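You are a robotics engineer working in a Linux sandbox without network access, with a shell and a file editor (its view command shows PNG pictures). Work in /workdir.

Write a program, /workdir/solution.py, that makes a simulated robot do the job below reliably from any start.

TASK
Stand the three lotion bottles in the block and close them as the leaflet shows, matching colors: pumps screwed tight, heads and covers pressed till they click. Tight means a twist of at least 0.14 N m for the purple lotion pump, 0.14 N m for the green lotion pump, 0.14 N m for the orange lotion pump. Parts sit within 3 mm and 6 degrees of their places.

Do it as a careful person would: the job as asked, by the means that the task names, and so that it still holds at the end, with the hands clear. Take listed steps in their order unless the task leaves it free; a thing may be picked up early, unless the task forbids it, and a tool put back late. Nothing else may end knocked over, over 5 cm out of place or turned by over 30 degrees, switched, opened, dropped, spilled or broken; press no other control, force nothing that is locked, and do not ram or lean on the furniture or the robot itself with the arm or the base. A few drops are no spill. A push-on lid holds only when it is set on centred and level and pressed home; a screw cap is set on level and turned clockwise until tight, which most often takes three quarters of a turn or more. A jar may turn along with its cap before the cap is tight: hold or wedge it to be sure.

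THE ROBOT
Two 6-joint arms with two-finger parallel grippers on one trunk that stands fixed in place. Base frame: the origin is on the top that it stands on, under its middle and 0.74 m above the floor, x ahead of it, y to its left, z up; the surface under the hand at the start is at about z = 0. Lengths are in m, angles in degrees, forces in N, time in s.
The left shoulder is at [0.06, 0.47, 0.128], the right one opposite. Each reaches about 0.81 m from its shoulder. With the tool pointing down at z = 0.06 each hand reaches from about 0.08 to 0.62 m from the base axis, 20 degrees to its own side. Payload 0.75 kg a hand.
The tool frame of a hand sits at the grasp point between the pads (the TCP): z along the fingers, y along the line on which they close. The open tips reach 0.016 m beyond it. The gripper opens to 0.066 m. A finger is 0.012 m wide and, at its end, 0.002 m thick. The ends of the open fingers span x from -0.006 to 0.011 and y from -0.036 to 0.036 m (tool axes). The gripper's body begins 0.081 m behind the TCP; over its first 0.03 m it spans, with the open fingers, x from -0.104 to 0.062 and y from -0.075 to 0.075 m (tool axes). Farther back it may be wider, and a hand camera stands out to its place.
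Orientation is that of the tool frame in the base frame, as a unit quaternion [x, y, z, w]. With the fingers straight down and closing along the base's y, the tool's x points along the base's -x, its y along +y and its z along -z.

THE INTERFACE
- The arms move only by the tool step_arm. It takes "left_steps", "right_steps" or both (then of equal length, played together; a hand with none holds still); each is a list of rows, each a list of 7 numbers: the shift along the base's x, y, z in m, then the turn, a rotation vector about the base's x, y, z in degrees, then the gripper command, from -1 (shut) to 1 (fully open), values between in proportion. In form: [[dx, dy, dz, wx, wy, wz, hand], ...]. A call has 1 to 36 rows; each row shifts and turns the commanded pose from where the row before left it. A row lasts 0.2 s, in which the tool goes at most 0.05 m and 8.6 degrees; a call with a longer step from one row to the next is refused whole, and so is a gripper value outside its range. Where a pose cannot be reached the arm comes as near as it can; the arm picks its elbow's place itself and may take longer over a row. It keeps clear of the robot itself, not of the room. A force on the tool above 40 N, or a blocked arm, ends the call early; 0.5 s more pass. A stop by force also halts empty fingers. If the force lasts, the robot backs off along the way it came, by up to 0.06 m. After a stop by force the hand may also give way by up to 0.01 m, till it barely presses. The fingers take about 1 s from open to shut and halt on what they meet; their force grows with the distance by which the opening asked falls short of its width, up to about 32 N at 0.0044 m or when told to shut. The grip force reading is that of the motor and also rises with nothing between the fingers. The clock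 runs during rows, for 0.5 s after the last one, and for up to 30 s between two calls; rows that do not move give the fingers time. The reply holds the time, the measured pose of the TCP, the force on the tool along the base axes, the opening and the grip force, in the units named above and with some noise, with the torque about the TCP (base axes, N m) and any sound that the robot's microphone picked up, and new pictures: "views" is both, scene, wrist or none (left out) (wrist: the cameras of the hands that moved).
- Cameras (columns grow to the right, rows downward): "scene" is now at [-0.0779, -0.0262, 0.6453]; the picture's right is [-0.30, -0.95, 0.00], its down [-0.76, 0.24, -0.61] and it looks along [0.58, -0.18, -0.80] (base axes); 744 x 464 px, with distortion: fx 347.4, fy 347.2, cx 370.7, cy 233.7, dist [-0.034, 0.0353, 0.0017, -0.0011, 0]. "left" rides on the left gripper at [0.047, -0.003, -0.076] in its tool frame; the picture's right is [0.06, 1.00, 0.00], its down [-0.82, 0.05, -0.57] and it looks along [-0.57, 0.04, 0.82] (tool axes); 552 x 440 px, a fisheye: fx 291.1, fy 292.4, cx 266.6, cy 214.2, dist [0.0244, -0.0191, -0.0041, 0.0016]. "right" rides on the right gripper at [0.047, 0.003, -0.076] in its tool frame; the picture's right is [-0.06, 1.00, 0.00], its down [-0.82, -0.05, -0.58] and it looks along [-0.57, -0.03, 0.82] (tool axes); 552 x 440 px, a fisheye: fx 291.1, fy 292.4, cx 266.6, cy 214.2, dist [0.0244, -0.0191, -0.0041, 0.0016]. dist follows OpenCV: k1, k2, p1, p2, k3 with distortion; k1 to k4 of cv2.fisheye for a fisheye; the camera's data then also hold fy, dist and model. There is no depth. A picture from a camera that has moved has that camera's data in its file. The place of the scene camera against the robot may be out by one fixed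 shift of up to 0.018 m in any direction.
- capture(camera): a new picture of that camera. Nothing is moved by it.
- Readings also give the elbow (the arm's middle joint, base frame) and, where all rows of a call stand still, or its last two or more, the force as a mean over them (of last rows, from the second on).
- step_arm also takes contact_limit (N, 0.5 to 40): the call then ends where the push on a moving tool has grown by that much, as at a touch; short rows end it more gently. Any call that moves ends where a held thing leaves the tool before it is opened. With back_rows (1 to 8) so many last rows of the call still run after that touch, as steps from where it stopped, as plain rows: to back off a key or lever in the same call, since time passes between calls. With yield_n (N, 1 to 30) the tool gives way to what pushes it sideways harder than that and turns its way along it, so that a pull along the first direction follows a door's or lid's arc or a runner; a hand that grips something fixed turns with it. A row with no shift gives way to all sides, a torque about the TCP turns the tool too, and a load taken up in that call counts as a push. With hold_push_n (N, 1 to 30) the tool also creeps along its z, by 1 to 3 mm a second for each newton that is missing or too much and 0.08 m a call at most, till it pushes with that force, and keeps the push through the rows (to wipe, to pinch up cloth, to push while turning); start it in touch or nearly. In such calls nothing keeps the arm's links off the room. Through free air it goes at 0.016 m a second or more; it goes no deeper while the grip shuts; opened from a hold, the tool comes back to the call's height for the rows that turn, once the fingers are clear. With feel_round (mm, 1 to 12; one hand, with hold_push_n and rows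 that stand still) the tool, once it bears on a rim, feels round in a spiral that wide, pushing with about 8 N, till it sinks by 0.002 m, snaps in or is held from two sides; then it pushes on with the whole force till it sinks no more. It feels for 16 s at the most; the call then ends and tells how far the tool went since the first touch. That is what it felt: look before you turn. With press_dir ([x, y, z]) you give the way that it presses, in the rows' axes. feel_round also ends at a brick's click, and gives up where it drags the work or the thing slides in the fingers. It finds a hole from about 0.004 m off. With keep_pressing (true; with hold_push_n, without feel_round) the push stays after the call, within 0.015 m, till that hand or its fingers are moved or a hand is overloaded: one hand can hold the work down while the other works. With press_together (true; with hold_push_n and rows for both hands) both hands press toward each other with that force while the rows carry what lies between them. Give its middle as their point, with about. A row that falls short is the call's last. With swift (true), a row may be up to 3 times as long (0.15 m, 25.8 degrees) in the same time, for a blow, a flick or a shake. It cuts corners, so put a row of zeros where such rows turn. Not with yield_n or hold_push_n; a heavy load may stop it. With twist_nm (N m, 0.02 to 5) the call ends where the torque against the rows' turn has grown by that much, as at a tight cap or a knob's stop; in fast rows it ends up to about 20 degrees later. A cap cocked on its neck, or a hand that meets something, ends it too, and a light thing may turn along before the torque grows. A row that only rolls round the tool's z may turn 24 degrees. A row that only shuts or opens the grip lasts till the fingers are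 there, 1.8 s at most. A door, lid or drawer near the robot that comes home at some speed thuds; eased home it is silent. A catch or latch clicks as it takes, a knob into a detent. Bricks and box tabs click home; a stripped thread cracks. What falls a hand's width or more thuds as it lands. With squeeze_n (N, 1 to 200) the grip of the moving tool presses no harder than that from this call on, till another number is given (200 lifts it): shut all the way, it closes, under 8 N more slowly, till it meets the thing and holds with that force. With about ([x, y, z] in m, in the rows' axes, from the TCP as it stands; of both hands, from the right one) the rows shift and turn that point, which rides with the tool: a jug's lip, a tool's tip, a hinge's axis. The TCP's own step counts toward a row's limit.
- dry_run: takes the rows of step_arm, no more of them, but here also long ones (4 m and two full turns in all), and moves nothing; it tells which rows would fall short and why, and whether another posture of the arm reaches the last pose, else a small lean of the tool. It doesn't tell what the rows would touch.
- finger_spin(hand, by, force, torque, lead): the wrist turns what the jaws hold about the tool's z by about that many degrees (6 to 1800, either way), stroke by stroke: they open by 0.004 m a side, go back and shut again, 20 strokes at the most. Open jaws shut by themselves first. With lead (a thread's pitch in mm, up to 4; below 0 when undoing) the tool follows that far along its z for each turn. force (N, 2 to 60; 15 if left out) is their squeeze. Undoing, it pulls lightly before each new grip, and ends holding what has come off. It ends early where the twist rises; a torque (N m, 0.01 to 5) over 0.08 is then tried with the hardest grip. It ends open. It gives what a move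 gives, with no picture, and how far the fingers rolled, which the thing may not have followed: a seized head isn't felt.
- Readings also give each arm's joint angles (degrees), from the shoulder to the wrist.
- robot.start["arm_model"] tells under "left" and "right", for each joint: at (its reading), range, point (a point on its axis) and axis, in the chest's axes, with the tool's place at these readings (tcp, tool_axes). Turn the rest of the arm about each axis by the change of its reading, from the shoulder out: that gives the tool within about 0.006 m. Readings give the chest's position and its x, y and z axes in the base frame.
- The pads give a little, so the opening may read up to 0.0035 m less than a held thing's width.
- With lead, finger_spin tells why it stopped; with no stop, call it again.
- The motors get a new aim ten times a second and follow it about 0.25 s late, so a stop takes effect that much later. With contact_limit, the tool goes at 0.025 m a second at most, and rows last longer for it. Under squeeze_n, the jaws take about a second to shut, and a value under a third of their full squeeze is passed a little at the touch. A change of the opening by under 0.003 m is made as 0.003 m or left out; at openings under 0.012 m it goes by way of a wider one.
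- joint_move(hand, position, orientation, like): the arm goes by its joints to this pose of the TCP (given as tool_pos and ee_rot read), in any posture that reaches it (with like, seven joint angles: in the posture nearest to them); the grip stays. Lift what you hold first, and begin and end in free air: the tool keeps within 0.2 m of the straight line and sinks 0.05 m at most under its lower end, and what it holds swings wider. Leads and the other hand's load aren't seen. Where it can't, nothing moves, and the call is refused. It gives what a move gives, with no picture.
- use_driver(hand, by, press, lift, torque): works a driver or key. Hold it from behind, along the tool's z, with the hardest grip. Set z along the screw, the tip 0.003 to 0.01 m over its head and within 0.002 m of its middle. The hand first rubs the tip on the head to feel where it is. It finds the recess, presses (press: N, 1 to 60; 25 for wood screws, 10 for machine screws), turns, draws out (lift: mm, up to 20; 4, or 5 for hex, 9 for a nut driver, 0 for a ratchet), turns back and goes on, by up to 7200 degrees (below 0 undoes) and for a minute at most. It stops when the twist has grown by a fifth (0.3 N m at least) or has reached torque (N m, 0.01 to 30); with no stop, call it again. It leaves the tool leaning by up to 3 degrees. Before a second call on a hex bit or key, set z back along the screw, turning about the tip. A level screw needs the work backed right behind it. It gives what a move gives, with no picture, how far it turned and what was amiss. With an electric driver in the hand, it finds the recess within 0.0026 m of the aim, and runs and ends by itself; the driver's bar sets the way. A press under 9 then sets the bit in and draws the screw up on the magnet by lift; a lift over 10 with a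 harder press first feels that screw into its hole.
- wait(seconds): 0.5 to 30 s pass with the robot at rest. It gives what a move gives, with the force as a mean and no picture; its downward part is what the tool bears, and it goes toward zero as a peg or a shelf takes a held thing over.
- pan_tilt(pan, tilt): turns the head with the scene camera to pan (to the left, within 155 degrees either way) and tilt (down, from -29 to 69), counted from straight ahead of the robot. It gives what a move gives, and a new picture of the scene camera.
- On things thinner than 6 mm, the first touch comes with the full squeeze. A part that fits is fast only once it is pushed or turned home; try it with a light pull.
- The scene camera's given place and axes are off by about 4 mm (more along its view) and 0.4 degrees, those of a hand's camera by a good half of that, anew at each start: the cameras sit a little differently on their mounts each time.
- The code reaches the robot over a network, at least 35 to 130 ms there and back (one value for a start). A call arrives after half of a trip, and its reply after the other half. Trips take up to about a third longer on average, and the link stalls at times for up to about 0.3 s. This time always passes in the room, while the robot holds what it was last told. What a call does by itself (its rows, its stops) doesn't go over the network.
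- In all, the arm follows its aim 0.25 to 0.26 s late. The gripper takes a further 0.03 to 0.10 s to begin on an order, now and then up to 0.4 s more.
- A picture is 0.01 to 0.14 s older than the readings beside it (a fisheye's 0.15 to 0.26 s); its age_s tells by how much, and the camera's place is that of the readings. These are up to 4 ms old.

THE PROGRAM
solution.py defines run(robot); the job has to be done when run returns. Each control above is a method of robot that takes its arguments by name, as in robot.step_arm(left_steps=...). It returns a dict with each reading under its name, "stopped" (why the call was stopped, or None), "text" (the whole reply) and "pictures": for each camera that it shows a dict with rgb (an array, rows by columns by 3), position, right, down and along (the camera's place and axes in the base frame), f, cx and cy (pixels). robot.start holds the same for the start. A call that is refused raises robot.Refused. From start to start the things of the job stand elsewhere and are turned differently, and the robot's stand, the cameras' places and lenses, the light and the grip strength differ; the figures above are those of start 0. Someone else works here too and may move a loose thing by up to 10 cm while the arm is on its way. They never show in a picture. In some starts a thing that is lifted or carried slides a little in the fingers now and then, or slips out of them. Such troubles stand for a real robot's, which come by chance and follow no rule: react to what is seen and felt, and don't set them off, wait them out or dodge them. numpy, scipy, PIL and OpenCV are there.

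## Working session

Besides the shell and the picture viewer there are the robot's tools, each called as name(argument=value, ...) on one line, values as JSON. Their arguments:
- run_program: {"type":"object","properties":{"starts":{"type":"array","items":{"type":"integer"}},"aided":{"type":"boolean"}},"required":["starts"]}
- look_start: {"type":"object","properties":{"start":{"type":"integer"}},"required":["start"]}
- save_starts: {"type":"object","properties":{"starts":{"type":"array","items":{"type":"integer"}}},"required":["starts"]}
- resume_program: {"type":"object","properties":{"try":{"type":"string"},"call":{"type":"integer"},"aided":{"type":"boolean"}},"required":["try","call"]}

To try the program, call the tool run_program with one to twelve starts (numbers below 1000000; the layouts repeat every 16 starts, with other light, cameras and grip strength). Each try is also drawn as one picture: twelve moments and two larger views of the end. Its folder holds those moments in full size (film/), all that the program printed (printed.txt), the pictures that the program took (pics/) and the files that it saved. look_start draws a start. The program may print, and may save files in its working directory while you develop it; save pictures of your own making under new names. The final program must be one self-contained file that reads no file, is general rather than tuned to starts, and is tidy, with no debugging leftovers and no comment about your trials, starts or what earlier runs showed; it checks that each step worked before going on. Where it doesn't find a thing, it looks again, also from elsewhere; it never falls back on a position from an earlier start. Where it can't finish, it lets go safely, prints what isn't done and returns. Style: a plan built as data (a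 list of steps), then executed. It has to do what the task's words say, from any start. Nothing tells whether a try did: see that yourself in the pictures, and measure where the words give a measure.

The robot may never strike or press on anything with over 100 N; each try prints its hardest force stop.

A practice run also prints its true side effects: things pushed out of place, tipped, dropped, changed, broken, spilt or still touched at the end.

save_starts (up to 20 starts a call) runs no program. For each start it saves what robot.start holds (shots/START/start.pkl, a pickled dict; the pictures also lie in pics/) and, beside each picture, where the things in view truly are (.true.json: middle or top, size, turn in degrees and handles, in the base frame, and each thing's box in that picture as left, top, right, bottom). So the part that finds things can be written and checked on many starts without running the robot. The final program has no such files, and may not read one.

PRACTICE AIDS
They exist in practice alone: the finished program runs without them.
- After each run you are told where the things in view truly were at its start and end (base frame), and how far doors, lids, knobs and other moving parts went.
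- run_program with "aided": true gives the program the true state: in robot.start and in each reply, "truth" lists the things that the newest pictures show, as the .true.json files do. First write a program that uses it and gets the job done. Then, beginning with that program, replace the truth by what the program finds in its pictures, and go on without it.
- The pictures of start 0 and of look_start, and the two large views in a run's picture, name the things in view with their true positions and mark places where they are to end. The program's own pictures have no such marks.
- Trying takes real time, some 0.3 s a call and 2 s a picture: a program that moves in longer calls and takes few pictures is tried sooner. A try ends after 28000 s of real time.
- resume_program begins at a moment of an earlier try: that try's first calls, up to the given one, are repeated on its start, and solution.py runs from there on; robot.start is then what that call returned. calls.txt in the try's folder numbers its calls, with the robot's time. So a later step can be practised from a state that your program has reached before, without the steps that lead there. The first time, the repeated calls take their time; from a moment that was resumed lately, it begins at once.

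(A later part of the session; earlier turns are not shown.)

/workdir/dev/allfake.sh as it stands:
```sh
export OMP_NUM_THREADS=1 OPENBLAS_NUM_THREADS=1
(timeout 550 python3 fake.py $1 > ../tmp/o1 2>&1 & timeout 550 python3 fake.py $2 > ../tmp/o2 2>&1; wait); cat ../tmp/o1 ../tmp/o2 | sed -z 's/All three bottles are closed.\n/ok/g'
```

```bash
cd /workdir && cat src/g_steps.py
```

```text
# ---------------------------------------------------------------- the job

@dataclass
class Seat:
    """Where a kind of part ends, and how it gets there. All heights but the first count from that place."""
    height: float  # of its origin over the pocket's floor
    loose: float  # where it rests before it is fastened
    entry: float  # where it can catch on a rim
    clear: float  # where it is free of what is below
    lean: float  # the most that the hand may lean, in degrees
    push: float  # the force with which it is set on
    base: str  # the part that it goes on


SEATS = {"bottle": Seat(0.035, 0.0, 0.0238, 0.038, 46, 5, None),
         "pump": Seat(0.07955, 0.005, 0.01475, 0.085, 61, 5, "bottle"),
         "head": Seat(0.1093, 0.002, 0.0065, 0.026, 46, 14, "pump"),
         "cover": Seat(0.1058, 0.002, 0.006, 0.042, 46, 14, "head")}
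RECIPE = (("bottle", ("place",)), ("pump", ("place", "screw")), ("head", ("place", "press")), ("cover", ("place", "press")))
PITCH, TWIST, MOST_PRESS = 0.003, 0.2, 32
TRIES = 6

PARK = (0.30, 0.42, 0.25, 0, 0)
SURVEY = ((0.22, 0.28, 0.22, -25, 0), (0.36, 0.36, 0.19, -90, 12), (0.47, 0.27, 0.19, -140, -12),
          (0.42, 0.12, 0.19, -175, -15), (0.40, 0.16, 0.19, -15, -8), (0.25, 0.04, 0.19, 35, -10),
          (0.30, 0.14, 0.20, 75, -10), (0.12, 0.16, 0.20, 80, 0), (0.15, 0.12, 0.21, -75, 10),
          (0.25, 0.26, 0.20, -178, -5))
UNSEEN = box((0.3, 0, 0), (0.32, 0.45, 0.145))


def mirrored(hand, x, y, z, yaw, lean):
    """A tool pose given for the left arm, for either arm."""
    return pose((x, -SIDE[hand] * y, z), downward(-SIDE[hand] * yaw * DEG, lean * DEG))


@dataclass
class Hold:
    """A part in a hand; `grip` is its pose in the tool's axes."""
    arm: Arm
    part: Part
    grip: np.ndarray
    width: float


@dataclass
class Step:
    action: str
    part: Part


class Job:
    def __init__(self, robot):
        self.link, self.calibration = Link(robot), Calibration()
        self.arms = {hand: Arm(self.link, hand, self.calibration) for hand in HANDS}
        self.parts = {(colour, kind): Part(colour, kind) for kind in SHAPES for colour in COLOURS}
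        self.hold, self.chance = None, np.random.default_rng(0)

    # ------------------------------------------------------------ what stands where

    def other(self, arm):
        return next(a for a in self.arms.values() if a is not arm)

    def base(self, part):
        return self.parts.get((part.colour, SEATS[part.kind].base))

    def seat_pose(self, part, above=0.0):
        return self.calibration.place("block") @ pose(POCKETS[part.colour] + (SEATS[part.kind].height + above) * Z)

    def seat(self, part):
        seat = SEATS[part.kind]
        return Site(self.seat_pose(part, seat.loose), np.array([(seat.clear - seat.loose) * Z]), seat.lean * DEG, True)

    def over_seat(self, part):
        """How high the part stands over its final place; infinite if it is anywhere else."""
        if part.T is None:
            return np.inf
        miss = inv(self.seat_pose(part)) @ part.T
        straight = miss[2, 2] > np.cos(9 * DEG) and (part.shape.round or miss[0, 0] > np.cos(6 * DEG))
        return miss[2, 3] if straight and norm(miss[:2, 3]) < 0.004 and miss[2, 3] > -0.004 else np.inf

    def is_set_on(self, part):
        seat = SEATS[part.kind]
        return self.over_seat(part) < (seat.loose + seat.entry) / 2

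    def part_solids(self, *without):
        return [s for part in self.parts.values() if part not in without for s in part.solids]

    def solids(self, *without):
        return self.calibration.solids() + self.part_solids(*without)

    def planner(self, part, extra=()):
        obstacles = [*self.calibration.solids(["block", "rack", "leaflet"]), *self.part_solids(part), *STAND, *WALLS, *extra]
        parked = {hand: arm_solids(other, mirrored(other, *PARK)) for hand, other in zip(HANDS, HANDS[::-1])}
        return Planner(self.calibration, part, obstacles, parked, self.chance if part.failures else None)

    # ------------------------------------------------------------ moving and looking

    def travel(self, arm, T, extra=()):
        """Takes the hand, with what it holds, through free air to T."""
        balls, held = hand_balls(round(max(arm.opening, arm.width), 3)), []
        if self.hold and self.hold.arm is arm:
            held, own = [self.hold.part], self.hold.part.shape.balls
            balls = np.vstack([balls, np.c_[carry(self.hold.grip, own[:, :3]), own[:, 3]]])
        other = self.other(arm)
        solids = [TABLE, *STAND, *WALLS, *self.solids(*held), *arm_solids(other.hand, other.pose), *extra]
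        for margin in (0.022, 0.014, 0.008) if np.isfinite(arm.joints(T)).all() else ():
            path = free_path(arm, arm.joints(T), balls, solids, self.chance, margin)
            if path is not None:
                return arm.follow(path)
        raise Trouble(f"the {arm.hand} arm has no free way")

    def park(self, arm, extra=()):
        T = mirrored(arm.hand, *PARK)
        if norm(arm.pose[:3, 3] - T[:3, 3]) > 0.03:
            arm.opening = min(arm.opening, arm.width)
            self.travel(arm, T, extra)

    def call_in(self, hand):
        """The arm of this hand, with the other one out of its way."""
        self.park(self.other(self.arms[hand]))
        return self.arms[hand]

    def look(self, arm):
        """Takes a picture with the arm's camera and refines the calibration by it."""
        view = View(arm.hand, arm.send(views="wrist")["pictures"][arm.hand], arm.q)
        view.T = self.calibration.camera(view)
        view.mask_fingers(arm.pose, arm.width)
        view.screens = arm_solids(self.other(arm).hand, self.other(arm).pose)
        if self.hold:
            self.hold.part.T = arm.pose @ self.hold.grip
        self.calibration.drift(arm.hand)
        view.met = self.calibration.update(view, self.part_solids())
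        view.to_arm = self.calibration.camera(view) @ inv(view.T)
        self.calibration.balance(view)
        for part in self.parts.values():
            if part.done:
                part.T = self.seat_pose(part)
        return view

    def refit(self, part, view, prior):
        """Corrects the part's pose by a picture; the part has to be there if that place is in sight."""
        solids = self.solids(part)
        if (outline(part.shape, part.T, view, solids)[:, 9] == 0).sum() >= 12:
            T, quality = fit(part, part.T, [view], solids, prior)
            self.note("refit", part, T, quality)
            if quality < 0.35:
                raise Trouble(f"the {part} is not where it should be")
            part.T = T

    def check_hold(self, view):
        """Measures how the part sits in the fingers. Returns how far it has slid, at its ends."""
        hold, part = self.hold, self.hold.part
        if abs(hold.arm.width + 0.001 - hold.width) > 0.004:
            raise Trouble(f"the {part} is not in the fingers")
        tool = inv(view.to_arm) @ hold.arm.pose
        prior, pads = spread((1.5, 12, 1.5), (0.006, 0.0008, 0.006), tool[:3, :3]), pose((PAD_MIDDLE, 0, 0.01))
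        T, quality = fit(part, tool @ hold.grip, [view], [], prior)
        if quality < 0.5:
            slides = [pads @ pose(shift, rot(Y * turn * DEG)) @ inv(pads) for turn in (0, -15, 15, -35, 35)
                      for shift in 0.007 * np.array([0 * Z, Z, X, -X])]
            T, quality = max((fit(part, tool @ slide @ hold.grip, [view], [], prior) for slide in slides), key=lambda f: f[1])
        self.note("hold", part, T, quality, tool @ hold.grip)
        if quality < 0.3:
            raise Trouble(f"the {part} cannot be made out in the fingers")
        ends = np.outer([part.shape.bottom, part.shape.top], Z)
        before, hold.grip = hold.grip, inv(tool) @ T
        return norm(carry(hold.grip, ends) - carry(before, ends)).max()

    def look_at(self, part, side):
        hand, tool = self.planner(part).viewpoint(side)
        arm = self.call_in(hand)
        arm.opening = FULL_OPENING
        self.travel(arm, tool)
        return self.look(arm)

    def survey(self):
        """Looks over the whole table, first with the head and then with each hand, and finds everything."""
        for arm in self.arms.values():
            self.park(arm, [UNSEEN])
        overview = View("scene", self.link.call("pan_tilt", pan=4, tilt=54)["pictures"]["scene"])
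        self.calibration.balance(overview)
        for name in FIXTURES:
            if not self.calibration.confirm_fixture(overview, name) and not self.calibration.find_fixture(overview, name):
                raise Trouble(f"the {name} was not found")
        views = [overview]
        for arm in self.arms.values():
            arm.opening = FULL_OPENING
            for stop in SURVEY:
                with contextlib.suppress(Trouble):
                    self.travel(arm, mirrored(arm.hand, *stop), [UNSEEN])
                    views.append(self.look(arm))
            self.park(arm, [UNSEEN])
        for view in views:
            self.calibration.update(view, keep=False)
            self.calibration.balance(view)
        self.find_all(views)

    def find_all(self, views):
        """Confirms the parts that were known, and searches for the others."""
        lost = []
        for part in self.parts.values():
            if part.T is None or not (self.is_covered(part) or self.confirm(part, views)):
                part.T, part.done = None, False
                lost.append(part)
        find_parts(lost, views, self.solids())
        for part in (p for p in lost if p.T is not None):
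            faces = [-Z, Z] if part.shape.round else [-X, X, -Y, Y]
            for side in [part.T[:3, :3] @ face for face in faces]:
                if orient(part, views, self.solids(part)) < 0.6 and side[2] > -0.5:
                    with contextlib.suppress(Trouble):
                        views.append(self.look_at(part, side))
            self.note("found", part, part.T, part.quality, orient(part, views, self.solids(part)))

    def is_covered(self, part):
        cover = self.parts[part.colour, "cover"]
        return part.kind == "head" and part.done and np.isfinite(self.over_seat(cover))

    def confirm(self, part, views):
        """Whether the part is still about where it was last; refines its pose."""
        solids = self.solids(part)
        T, quality = fit(part, self.seat_pose(part) if part.done else part.T, best_views(part.middle, views, solids, 6),
                         solids, spread(8, 0.006))
        self.note("confirm", part, T, quality)
        part.T = T
        part.done &= self.is_set_on(part)
        return quality > 0.5

    # ------------------------------------------------------------ handling

    def reach_for(self, arm, part, tool, opening):
        """Brings the open hand around the part, correcting by a last look. Returns the correction."""
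        arm.opening = opening
        self.travel(arm, withdrawn(part.shape, tool))
        view, before = self.look(arm), part.T
        self.refit(part, view, spread((0.7, 0.7, 5) if part.upright else (2, 2, 5), (0.003, 0.003, 0.001)))
        correction = view.to_arm @ part.T @ inv(before)
        near, tool = withdrawn(part.shape, correction @ tool, 0.6), correction @ tool
        arm.move(near)
        arm.settle(near, 0.0015, 0.003, 2)
        arm.move(withdrawn(part.shape, tool, 0.04), 0.005)
        arm.settle(tool, 0.001, 0.0012)
        return correction

    def grip(self, arm, part, width):
        arm.set_jaws(0, squeeze_n=part.shape.squeeze)
        if abs(arm.width + 0.001 - width) > 0.003:
            raise Trouble(f"the fingers did not close on the {part} as they should")

    def pick(self, part, site, grasp):
        arm = self.call_in(grasp.hand)
        part.T = site.T
        self.reach_for(arm, part, grasp.tool, grasp.opening)
        self.grip(arm, part, grasp.width)
        tool = arm.pose
        grip = inv(tool) @ part.T
        grip[1, 3] -= carry(grip, grip[:3, 2] @ (PAD_MIDDLE * X + 0.01 * Z - grip[:3, 3]) * Z)[1]
        self.hold = Hold(arm, part, grip, grasp.width)
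        for shift in site.way_out:
            arm.move(shifted(tool, shift), 0.006)
        self.check_hold(self.look(arm))

    def carry_to(self, site):
        """Takes the held part to above a site. Returns how to leave it there, and the view from above."""
        hold = self.hold
        for _ in range(3):
            release = self.planner(hold.part).release(hold, site)
            if not np.isfinite(release.cost):
                break
            placed = release.tool @ hold.grip
            self.travel(hold.arm, shifted(release.tool, site.way_out[-1]))
            view = self.look(hold.arm)
            if self.check_hold(view) < 0.005:
                release.tool = placed @ inv(hold.grip)
                return release, view
        raise Trouble(f"the {hold.part} sits badly in the fingers")

    def lower(self, arm, tool, above):
        """Goes straight down to a height over a tool pose, and arrives there going down."""
        arm.move(pose((*tool[:2, 3], arm.pose[2, 3] - 0.003), tool[:3, :3]), 0.003)
        arm.move(shifted(tool, (above + 0.006) * Z), 0.006)
        arm.settle(shifted(tool, (above + 0.005) * Z), 0.0006, 0.0015)
        arm.move(shifted(tool, above * Z), 0.002)

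    def let_go(self, opening):
        """Opens the hand, draws it back and sees where the part has come to rest."""
        arm, part = self.hold.arm, self.hold.part
        part.T, tool = arm.pose @ self.hold.grip, arm.pose
        arm.set_jaws(opening)
        self.hold = None
        arm.move(withdrawn(part.shape, tool))
        return self.look(arm)

    def set_down(self, site):
        part = self.hold.part
        release, _ = self.carry_to(site)
        self.lower(self.hold.arm, release.tool, 0.0)
        placed = release.tool @ self.hold.grip
        view = self.let_go(release.opening)
        part.T = placed
        self.refit(part, view, spread((2, 2, 8), (0.006, 0.006, 0.001)))

    def set_on(self, site):
        """Puts the held part into its pocket, or onto the part below it, feeling for the fit."""
        arm, part = self.hold.arm, self.hold.part
        seat, base = SEATS[part.kind], self.base(part)
        for _ in range(3):
            release, view = self.carry_to(site)
            target = self.seat_pose(part, seat.loose)
            if base:
                self.refit(base, view, spread(0.5, (0.001, 0.001, 0.0005)))
                target = shifted(target, (base.middle - self.seat_pose(base)[:3, 3]) * [1, 1, 0])
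            tool = view.to_arm @ target @ inv(site.T) @ release.tool
            self.lower(arm, tool, seat.entry - seat.loose + 0.002)
            snaps = self.link.snaps
            reply = arm.push(seat.push, feel_round=3)
            clicked = self.link.snaps > snaps
            self.note("felt", part, arm.pose, 0, tool, reply)
            if clicked or arm.pose[2, 3] - tool[2, 3] < (seat.entry - seat.loose) / 2:
                break
            arm.move(shifted(arm.pose, site.way_out[-1] - (seat.entry - seat.loose) * Z), 0.006)
        else:
            raise Trouble(f"the {part} does not go in")
        view = self.let_go(release.opening)
        part.T = self.seat_pose(part, 0 if clicked else seat.loose)
        self.refit(part, view, spread(2, (0.001, 0.001, 0.006)))
        if not self.is_set_on(part):
            raise Trouble(f"the {part} does not sit right")
        part.done = clicked or base is None

    def recover(self):
        """Sets down what a hand holds, and takes both hands out of the way."""
        hold = self.hold
        if hold and hold.arm.width > 0.002:
            with contextlib.suppress(Trouble):
                self.put_away(hold)
        self.hold = None
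        for arm in self.arms.values():
            with contextlib.suppress(Trouble):
                if arm.opening == 0 and arm.width > 0.002:
                    arm.set_jaws(min(arm.width + 0.012, FULL_OPENING))
                if arm.pose[2, 3] < 0.17:
                    arm.move(arm.pose @ pose(-0.04 * Z))

    def put_away(self, hold):
        planner = self.planner(hold.part)
        release = min((planner.release(hold, site) for site in planner.stations()), key=lambda r: r.cost, default=None)
        if release is None or not np.isfinite(release.cost):
            raise Trouble(f"there is no room for the {hold.part}")
        self.travel(hold.arm, shifted(release.tool, 0.035 * Z))
        hold.arm.move(release.tool, 0.003, may_stop=True)
        self.let_go(release.opening)

    # ------------------------------------------------------------ the steps of the plan

    def set_aside(self, part):
        """Moves a part to a free spot while it can still be reached."""
        start, grasp, site = self.planner(part).route(self.seat(part), direct=False)
        self.pick(part, start, grasp)
        self.set_down(site)

    def place(self, part):
        for _ in range(5):
            if self.is_set_on(part):
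                part.done |= part.kind == "bottle"
                return
            start, grasp, site = self.planner(part).route(self.seat(part))
            self.pick(part, start, grasp)
            (self.set_on if site.seat else self.set_down)(site)
        raise Trouble(f"the {part} did not get to its place")

    def screw(self, part):
        """Turns the pump clockwise, stroke by stroke, until it resists twice with the full twist."""
        hand, tools = self.planner(part).stroke()
        arm, width = self.call_in(hand), part.shape.grips[0][2]
        middle = part.middle
        tools[:, :3, 3] += carry(self.reach_for(arm, part, tools[0], width + 0.016), middle) - middle
        room, turned, resisted = self.over_seat(part), 0.0, False
        angles = np.arange(len(tools)) * (ANGLES[1] - ANGLES[0])
        while turned < 7 * np.pi:
            path = tools.copy()
            path[:, 2, 3] -= np.minimum(PITCH * (turned + angles) / (2 * np.pi), max(room, 0))
            self.grip(arm, part, width)
            reply = arm.trace(path[1:], may_stop=True, twist_nm=TWIST)
            reached = norm(arm.pose[:3, 0] - path[:, :3, 0]).argmin()
            turned += angles[reached]
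            self.note("stroke", part, arm.pose, angles[reached] / DEG, path[reached], reply)
            arm.set_jaws(width + 0.016)
            path[:, 2, 3] = path[reached, 2, 3]
            arm.trace(path[reached::-1])
            if resisted and reply["stopped"] and angles[reached] < 30 * DEG:
                break
            resisted = bool(reply["stopped"])
            arm.settle(path[0], 0.0008, 0.0015)
        arm.move(withdrawn(part.shape, path[0]))
        part.T = self.seat_pose(part)
        self.refit(part, self.look(arm), spread(1, (0.0007, 0.0007, 0.006)))
        if not resisted or self.over_seat(part) > 0.0025:
            raise Trouble(f"the {part} is not screwed down")
        part.done = True

    def press(self, part):
        """Presses on the part with shut fingers, harder each time, until it clicks."""
        if part.done:
            return
        site = Site(pose(part.middle), np.array([0.02 * Z]), 31 * DEG, True)
        tips = np.array([grasp_pose((part.shape.top + 0.001, 0), 0, lean) for lean in ANGLES[20:29]])
        grasp = self.planner(part).choose(site, (site.T @ about_axis(part.shape) @ tips[:, None]).reshape(-1, 4, 4), 0)
        if not np.isfinite(grasp.cost):
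            raise Trouble(f"no hand can press the {part}")
        arm, snaps = self.call_in(grasp.hand), self.link.snaps
        arm.opening = 0
        self.travel(arm, shifted(grasp.tool, 0.025 * Z))
        self.lower(arm, grasp.tool, 0.002)
        for force in (15, 23, MOST_PRESS):
            if self.link.snaps == snaps:
                self.note("press", part, arm.pose, force, grasp.tool, arm.push(force, 12))
        arm.move(shifted(arm.pose, 0.04 * Z))
        arm.set_jaws(FULL_OPENING)
        if self.link.snaps == snaps:
            raise Trouble(f"the {part} did not click")
        part.done = True

    def note(self, *things):
        pass

    # ------------------------------------------------------------ the plan

    def in_the_way(self):
        """The loose parts that will be much harder to take once the bottles stand in the block."""
        bottles = [p for p in self.parts.values() if p.kind == "bottle" and not p.done]
        standing = [s.placed(self.seat_pose(p)) for p in bottles for s in p.shape.solids]
        near = [p for p in self.parts.values() if p.kind != "bottle" and not p.done and p.T is not None
                and any(s.distance(p.middle) < 0.1 for s in standing)]
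        return [p for p in near if self.planner(p, standing).difficulty > max(self.planner(p).difficulty + 0.4, 0.9)]

    def plan(self):
        """The steps that are left, in the leaflet's order; within a kind, the easiest part goes first."""
        steps = [Step("set_aside", part) for part in self.in_the_way() if part.failures < 2]
        for kind, actions in RECIPE:
            parts = [p for p in self.parts.values() if p.kind == kind and not p.done and p.failures < TRIES]
            parts.sort(key=lambda p: (p.failures, 9 if p.T is None else self.planner(p).difficulty))
            steps += [Step(action, part) for part in parts for action in actions]
        return steps

    def execute(self, steps):
        for step in steps:
            base = self.base(step.part)
            if step.action != "set_aside" and base and not base.done:
                continue
            try:
                if step.part.T is None:
                    raise Trouble(f"the {step.part} was not found")
                self.note("step", step.part, step.action)
                getattr(self, step.action)(step.part)
            except Trouble:
                step.part.failures += 1
                raise

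    def work(self):
        for _ in range(3 * TRIES):
            try:
                self.survey()
                self.execute(self.plan())
                break
            except Trouble as trouble:
                print(f"Looking again: {trouble}.")
                self.recover()
        for arm in self.arms.values():
            with contextlib.suppress(Trouble):
                self.park(arm)
        left = [str(part) for part in self.parts.values() if not part.done]
        print("Not done: " + ", ".join(left) + "." if left else "All three bottles are closed.")


def run(robot):
    Job(robot).work()
```

```bash
cd /workdir && cat dev/notes.py dev/tail.py dev/lib.py dev/fake.py dev/t19.py build.sh allfake.sh; ls runs; ls runs/020_start13 | head -20
```

```text
def install_notes(out, count, keep=None):
    import builtins
    def f(v, k=1e3): return "[" + " ".join("%.1f" % x for x in np.asarray(v) * k) + "]"
    def tw(A, B): t = twist_between(A, B); return f(t[3:]) + f(t[:3], 1 / DEG)
    def say(*a): builtins.print(count(), *a, file=out)
    def note(self, what, part, *a):
        if keep: keep(self, what, part, *a)
        t = "t%.0f" % self.link.state["time"]
        if what == "step": say(t, "=====", a[0], part)
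        elif what in ("refit", "confirm"): say(what, part, "q%.2f" % a[1], tw(part.T, a[0]))
        elif what == "found": say(what, part, "q%.2f m%.1f" % (a[1], a[2]), f(part.middle), "tilt %.0f" % (np.arccos(min(part.T[2, 2], 1)) / DEG))
        elif what == "hold": R = pose(turn=self.hold.arm.pose[:3, :3].T); say(what, part, "q%.2f" % a[1], "tool axes", tw(R @ a[2], R @ a[0]), "w%.1f" % (self.hold.arm.width * 1e3))
        else:
            r = a[3]; h = [h for h in HANDS if norm(self.arms[h].pose[:3, 3] - a[0][:3, 3]) < .03][0]
            say(t, what, part, "%.0f" % a[1], tw(a[2], a[0]), "F", r[h + "_force"], "T", r[h + "_torque"], "heard", r.get("heard"), "|", str(r["stopped"])[:150])
    Job.note = note
    def wrapm(cls, name, after):
        old = getattr(cls, "_" + name, None) or getattr(cls, name); setattr(cls, "_" + name, old)
        def g(self, *a, **k):
            n = count()
            try: r = old(self, *a, **k)
            except Trouble as e:
                say("   trouble in", name, ":", e); raise
            after(self, r, count() - n, *a, **k); return r
        setattr(cls, name, g)
    L = lambda T: "%.0f" % (np.sign(-T[2, 0]) * np.arccos(min(1, -T[2, 2])) / DEG)
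    wrapm(Arm, "settle", lambda s, r, n, T, *a, **k: say("   settle", n, tw(T, s.pose)))
    wrapm(Arm, "move", lambda s, r, n, T, *a, **k: say("   move", tw(T, s.pose), r[s.hand + "_force"]))
    wrapm(Job, "travel", lambda s, r, n, arm, T, *a, **k: say("   travel", arm.hand, f(T[:3, 3]), tw(T, arm.pose)))
    wrapm(Job, "look", lambda s, v, n, arm: say("   look", int(v.aligned), " ".join("%s %d/%d" % (k[:2], m.sum(), len(m)) for k, m in v.met.items() if len(m)), "stray", tw(arm.pose, v.to_arm @ arm.pose)))
    wrapm(Planner, "route", lambda s, r, n, *a, **k: say("route", s.part, r[1].hand, "lean", L(r[1].tool), "w%.0f o%.0f c%.2f" % (r[1].width * 1e3, r[1].opening * 1e3, r[1].cost), "slide" * (len(r[0].way_out) > 1), "-> seat" if r[2].seat else "-> " + f(r[2].T[:3, 3]) + " up%.0f" % r[2].T[2, 2]))
    wrapm(Job, "carry_to", lambda s, r, n, site: say("release lean", L(r[0].tool), "c%.2f" % r[0].cost, "q", f(s.hold.arm.q, 1 / DEG)))
    wrapm(Job, "execute", lambda *a, **k: None); wrapm(Job, "survey", lambda *a, **k: None)


# ---- dev only
import pickle as _pickle, traceback as _tb, time as _time
_OUT = None
class _Rec:
    def __init__(s, robot):
        s.r = robot; s.Refused = robot.Refused; s.start = robot.start; s.log = [("start", {}, s.strip(robot.start))]
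    def strip(s, r):
        r = dict(r); r["pictures"] = {c: {k: v for k, v in p.items() if k != "rgb"} for c, p in (r.get("pictures") or {}).items()}; return r
    def __getattr__(s, name):
        def f(**kw):
            try: r = getattr(s.r, name)(**kw)
            except s.r.Refused as e:
                s.log.append((name, kw, {"refused": str(e)})); raise
            s.log.append((name, kw, s.strip(r)))
            if len(s.log) % 100 == 0: s.save()
            return r
        return f
    def save(s): _pickle.dump(s.log, open("log.pkl", "wb"))
_run = run
def run(robot):
    global _OUT
    rec = _Rec(robot); _OUT = open("dbg.txt", "w", buffering=1)
    install_notes(_OUT, lambda: len(rec.log) - 1)
    try: _run(rec)
    except Exception: _tb.print_exc(); _tb.print_exc(file=_OUT)
    finally: rec.save(); print("cpu %.0f calls %d" % (_time.process_time(), len(rec.log)))
import sys,os,pickle,json,time,glob,io,contextlib,copy
for f in sorted(glob.glob('/workdir/src/[a-g]_*.py')): exec(compile(open(f).read(),f,'exec'),globals())
np.set_printoptions(precision=2,suppress=True,linewidth=200)
class End(BaseException): pass
class Replay:
    class Refused(Exception): pass
    def __init__(s,run,stop=10**9):
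        s.dir=run if run[0]=='/' else '/workdir/runs/'+run; s.log=pickle.load(open(s.dir+'/log.pkl','rb')); s.i=0; s.stop=stop
        files={c:sorted(glob.glob(s.dir+f'/pics/*_{c}.png'),key=lambda f:int(os.path.basename(f).split('_')[0])) for c in('left','right','scene')}
        for n,kw,r in s.log:
            for c,p in r.get('pictures',{}).items(): p['file']=files[c].pop(0)
        s.start=s.load(s.log[0][2]); s.truth={}; s.note(s.start)
    def note(s,r):
        for t in r.get('truth') or []: s.truth[t['name']]=t
    def load(s,r):
        r=dict(r); r['pictures']={c:{**p,'rgb':cv2.imread(p['file'])[:,:,::-1].copy()} for c,p in r['pictures'].items()}; return r
    def __getattr__(s,name):
        if name.startswith('__'): raise AttributeError(name)
        def f(**kw):
            s.i+=1
            if s.i>=len(s.log) or s.i>s.stop: raise End('end')
            n,k,r=s.log[s.i]
            if n!=name or set(k)!=set(kw): raise End(f'diverged at {s.i}: {n} {list(k)} vs {name} {list(kw)}')
            if 'refused' in r: raise s.Refused(r['refused'])
            s.note(r); return s.load(r)
        return f
def survey_run(s): return glob.glob(f'/workdir/runs/01[89]_start{s}')[0]
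def survey_views(s):
    """calibration, views and truth from the recorded survey"""
    R=Replay(survey_run(s)); cache=f'/workdir/tmp/cal{s}.pkl'; views=[]
    for n,kw,r in R.log[1:]:
        R.note(r)
        for c,p in R.load(r)['pictures'].items():
            q=None if c=='scene' else inverse(c,pose(r[c+'_tool_pos'],Rotation.from_quat(r[c+'_ee_rot']).as_matrix()))
            v=View(c,p,q); views.append(v)
            if q is not None: v.mask_fingers(forward(c,q),r[c+'_gripper_width'])
    cal=Calibration()
    if not os.path.exists(cache):
        cal.balance(views[0])
        for n in FIXTURES: cal.find_fixture(views[0],n)
        for v in views[1:]: cal.update(v)
        for v in views: cal.update(v,keep=False)
        pickle.dump((cal.x,cal.P,cal.found,[(v.T,v.aligned) for v in views]),open(cache,'wb'))
    cal.x,cal.P,cal.found,Ts=pickle.load(open(cache,'rb'))
    for v,(T,a) in zip(views,Ts): v.T,v.aligned=T,a; cal.balance(v)
    t=R.truth['capping block']; M=cal.place('block')@inv(flat_pose((*t['centre'][:2],(t['yaw']+90)*DEG)))
    b=R.truth['white prep board']; shift=cal.place('board')[:3,3]-[*b['centre'][:2],0]
    truth={n:{**t,'c':np.array(t['centre'])+shift} for n,t in R.truth.items()}
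    return cal,views,truth
def tname(colour,kind): return colour+{'bottle':' lotion bottle','pump':' lotion pump','head':' pump head','cover':' pump cover'}[kind]
def crop(v,p,half=.035,size=140,img=None):
    u=v.project(np.array(p,float)); k=size/(2*half*v.pixels_per_metre(np.array(p,float)))
    M=np.array([[k,0,size/2-k*u[0]],[0,k,size/2-k*u[1]]]); img=v.image[:,:,::-1].astype(np.uint8) if img is None else img
    return cv2.warpAffine(img,M,(size,size),flags=cv2.INTER_CUBIC),lambda P:v.project(P)@M[:,:2].T+M[:,2]
def sheet(rows,out='/workdir/tmp/m1.png'):
    w=max(sum(a.shape[1] for a in r) for r in rows if r)
    cv2.imwrite(out,np.vstack([np.pad(np.hstack(r),((0,2),(0,w-sum(a.shape[1] for a in r)),(0,0))) for r in rows if r]))
def text(a,t,y=12): cv2.putText(a,str(t),(2,y),0,.4,(0,0,0),3); cv2.putText(a,str(t),(2,y),0,.4,(0,255,255),1); return a
"""kinematic dry run of the job: no vision, perfect arms"""
from maps import *
exec(open('/workdir/dev/notes.py').read())
class Robot:
    class Refused(Exception): pass
    def __init__(s,cal):
        s.T={h:forward(h,cal.joints(h,mirrored(h,*PARK))) for h in HANDS}; s.w={h:.066 for h in HANDS}; s.n=0; s.t=0; s.turned=0; s.C={h:forward(h,(q:=inverse(h,s.T[h]))+sag(h,q)) for h in HANDS}; s.band=FRICTION*1.08; s.start=s.state()
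    def state(s,**k):
        r=dict(time=s.t,stopped=None,text='',**{}); 
        for h in HANDS:
            r.update({h+'_tool_pos':s.T[h][:3,3],h+'_ee_rot':Rotation.from_matrix(s.T[h][:3,:3]).as_quat(),h+'_joint angles':np.insert(inverse(h,s.T[h]),2,0)/DEG,h+'_gripper_width':s.w[h],h+'_force':0,h+'_torque':0})
        r.update(k); return r
    def step_arm(s,**k):
        h='left' if 'left_steps' in k else 'right'; s.n+=1; s.t+=.5; j=s.job
        for w in k[h+'_steps']:
            s.C[h]=nudged(s.C[h],np.r_[np.array(w[3:6])*DEG,w[:3]]); s.t+=.2; q=inverse(h,s.T[h]); c=inverse(h,s.C[h])
            if not np.isfinite(c).all(): print('OUT OF REACH'); s.C[h]=s.T[h]; return s.state(stopped='reach')
            c=c-sag(h,c-sag(h,c)); s.T[h]=forward(h,np.clip(q,c-s.band,c+s.band))
            if 'twist_nm' in k:
                s.turned+=abs(w[5])
                if s.turned>650: s.C[h]=s.T[h]; return s.state(stopped='twist')
        o=(w[6]+1)/2*.066; s.w[h]=o if o>0 else s.width-.001
        if 'feel_round' in k:
            se=SEATS[j.hold.part.kind]; s.T[h]=shifted(s.T[h],-Z*(se.entry-se.loose+.002)); s.C[h]=s.T[h]; s.turned=0; return s.state(stopped='felt',heard='snap' if j.hold.part.kind=='cover' else None)
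        return s.state(heard='snap' if 'hold_push_n' in k else None)
class V: to_arm=np.eye(4); aligned=True; met={}
class Fake(Job):
    def look(s,arm):
        for p in s.parts.values():
            if p.done: p.T=s.seat_pose(p)
        if s.hold: s.hold.part.T=arm.pose@s.hold.grip
        return V()
    def refit(s,*a): pass
    def check_hold(s,v): return 0
    def survey(s):
        s.n=getattr(s,'n',0)+1
        if s.n>3: raise End
        for a in s.arms.values(): s.park(a)
    def grip(s,arm,part,w): s.link.robot.width=w; Job.grip(s,arm,part,w)
def go(n):
    cal,parts=load_layout(n); R=Robot(cal); j=R.job=Fake(R); j.calibration=cal
    for a in j.arms.values(): a.calibration=cal
    for p in parts: j.parts[p.colour,p.kind].T=p.T
    out=open(f'/workdir/tmp/fake{n}.txt','w',buffering=1); install_notes(out,lambda:R.n); t=time.time(); print(n,end=' ')
    try: j.work()
    except End: pass
    L=open(out.name).read().split('\n'); print('   cpu %.0f t %.0f calls %d legs %d'%(time.time()-t,R.t,R.n,sum(' route ' in l for l in L)),[l.split('=====')[1] for l in L if 'set_aside' in l],'max cost',max(float(l.split(' c')[-1].split()[0]) for l in L if ' route ' in l and 'trouble' not in l),flush=True)
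if __name__=='__main__':
    for n in map(int,sys.argv[1:]): go(n)
from lib import *
def draw_part(v,p,solids,size=140,half=None):
    a,pr=crop(v,p.middle,half or p.shape.radius*1.3,size); E=outline(p.shape,p.T,v,solids)
    for u,e in zip(pr(E[:,:3]),E): cv2.circle(a,(int(u[0]*8),int(u[1]*8)),6,(255,255,0) if e[9] else (0,255,255) if e[10] else (0,0,255),-1,cv2.LINE_AA,3)
    return a
if __name__=='__main__':
  for s in map(int,sys.argv[1:]):
    cal,views,truth=survey_views(s); sol=cal.solids(); t=time.time()
    parts=[Part(c,k) for k in SHAPES for c in COLOURS]; find_parts(parts,views,sol); out=[]
    for p in parts:
        if p.T is None: out.append(f'{p} MISSING'); continue
        o=sol+[x for q in parts if q is not p for x in q.solids]; m=orient(p,views,o); tr=truth[tname(p.colour,p.kind)]
        c=carry(p.T,[0,0,{'bottle':.0075,'pump':-.01975}.get(p.kind,0)]); tilt=np.arccos(p.T[2,2])/DEG; e=(c-tr['c'])*1e3
        lab='' if p.kind!='bottle' or tr['tilt'] else ' y%.0f'%(wrap(np.arctan2(p.T[1,0],p.T[0,0])-(tr['yaw']+90)*DEG)/DEG)
        out.append(f"{p.colour[0]}{p.kind[0]} q{p.quality:.2f} m{m:.1f} e{norm(e):.0f} t{tilt-tr['tilt']:.0f}{lab}"+('!!!' if norm(e)>5 or abs(tilt-tr['tilt'])>10 else ''))
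    print(s,'%.0fs'%(time.time()-t),' | '.join(out),flush=True); pickle.dump([(p.colour,p.kind,p.T) for p in parts],open(f'../tmp/parts{s}.pkl','wb'))
#!/bin/bash
# build.sh [final]
cd /workdir; cat src/[a-g]_*.py > solution.py
[ "$1" = final ] || cat dev/notes.py dev/tail.py >> solution.py
python3 -m py_compile solution.py && wc -l solution.py
002_start3
003_start0
004_start0
004_start13
004_start2
005_start2
006_start13
007_start13
008_start13
009_start13
010_start13
011_start13
012_start13
013_start13
014_start13
015_start13
016_start13
017_start13
018_start1
018_start2
018_start3
018_start7
019_start0
019_start10
019_start11
019_start12
019_start13
019_start14
019_start15
019_start4
019_start5
019_start6
019_start8
019_start9
020_start13
calls.txt
dbg.txt
film
film.png
log.pkl
pics
printed.txt
solution.pycat: allfake.sh: No such file or directory
```

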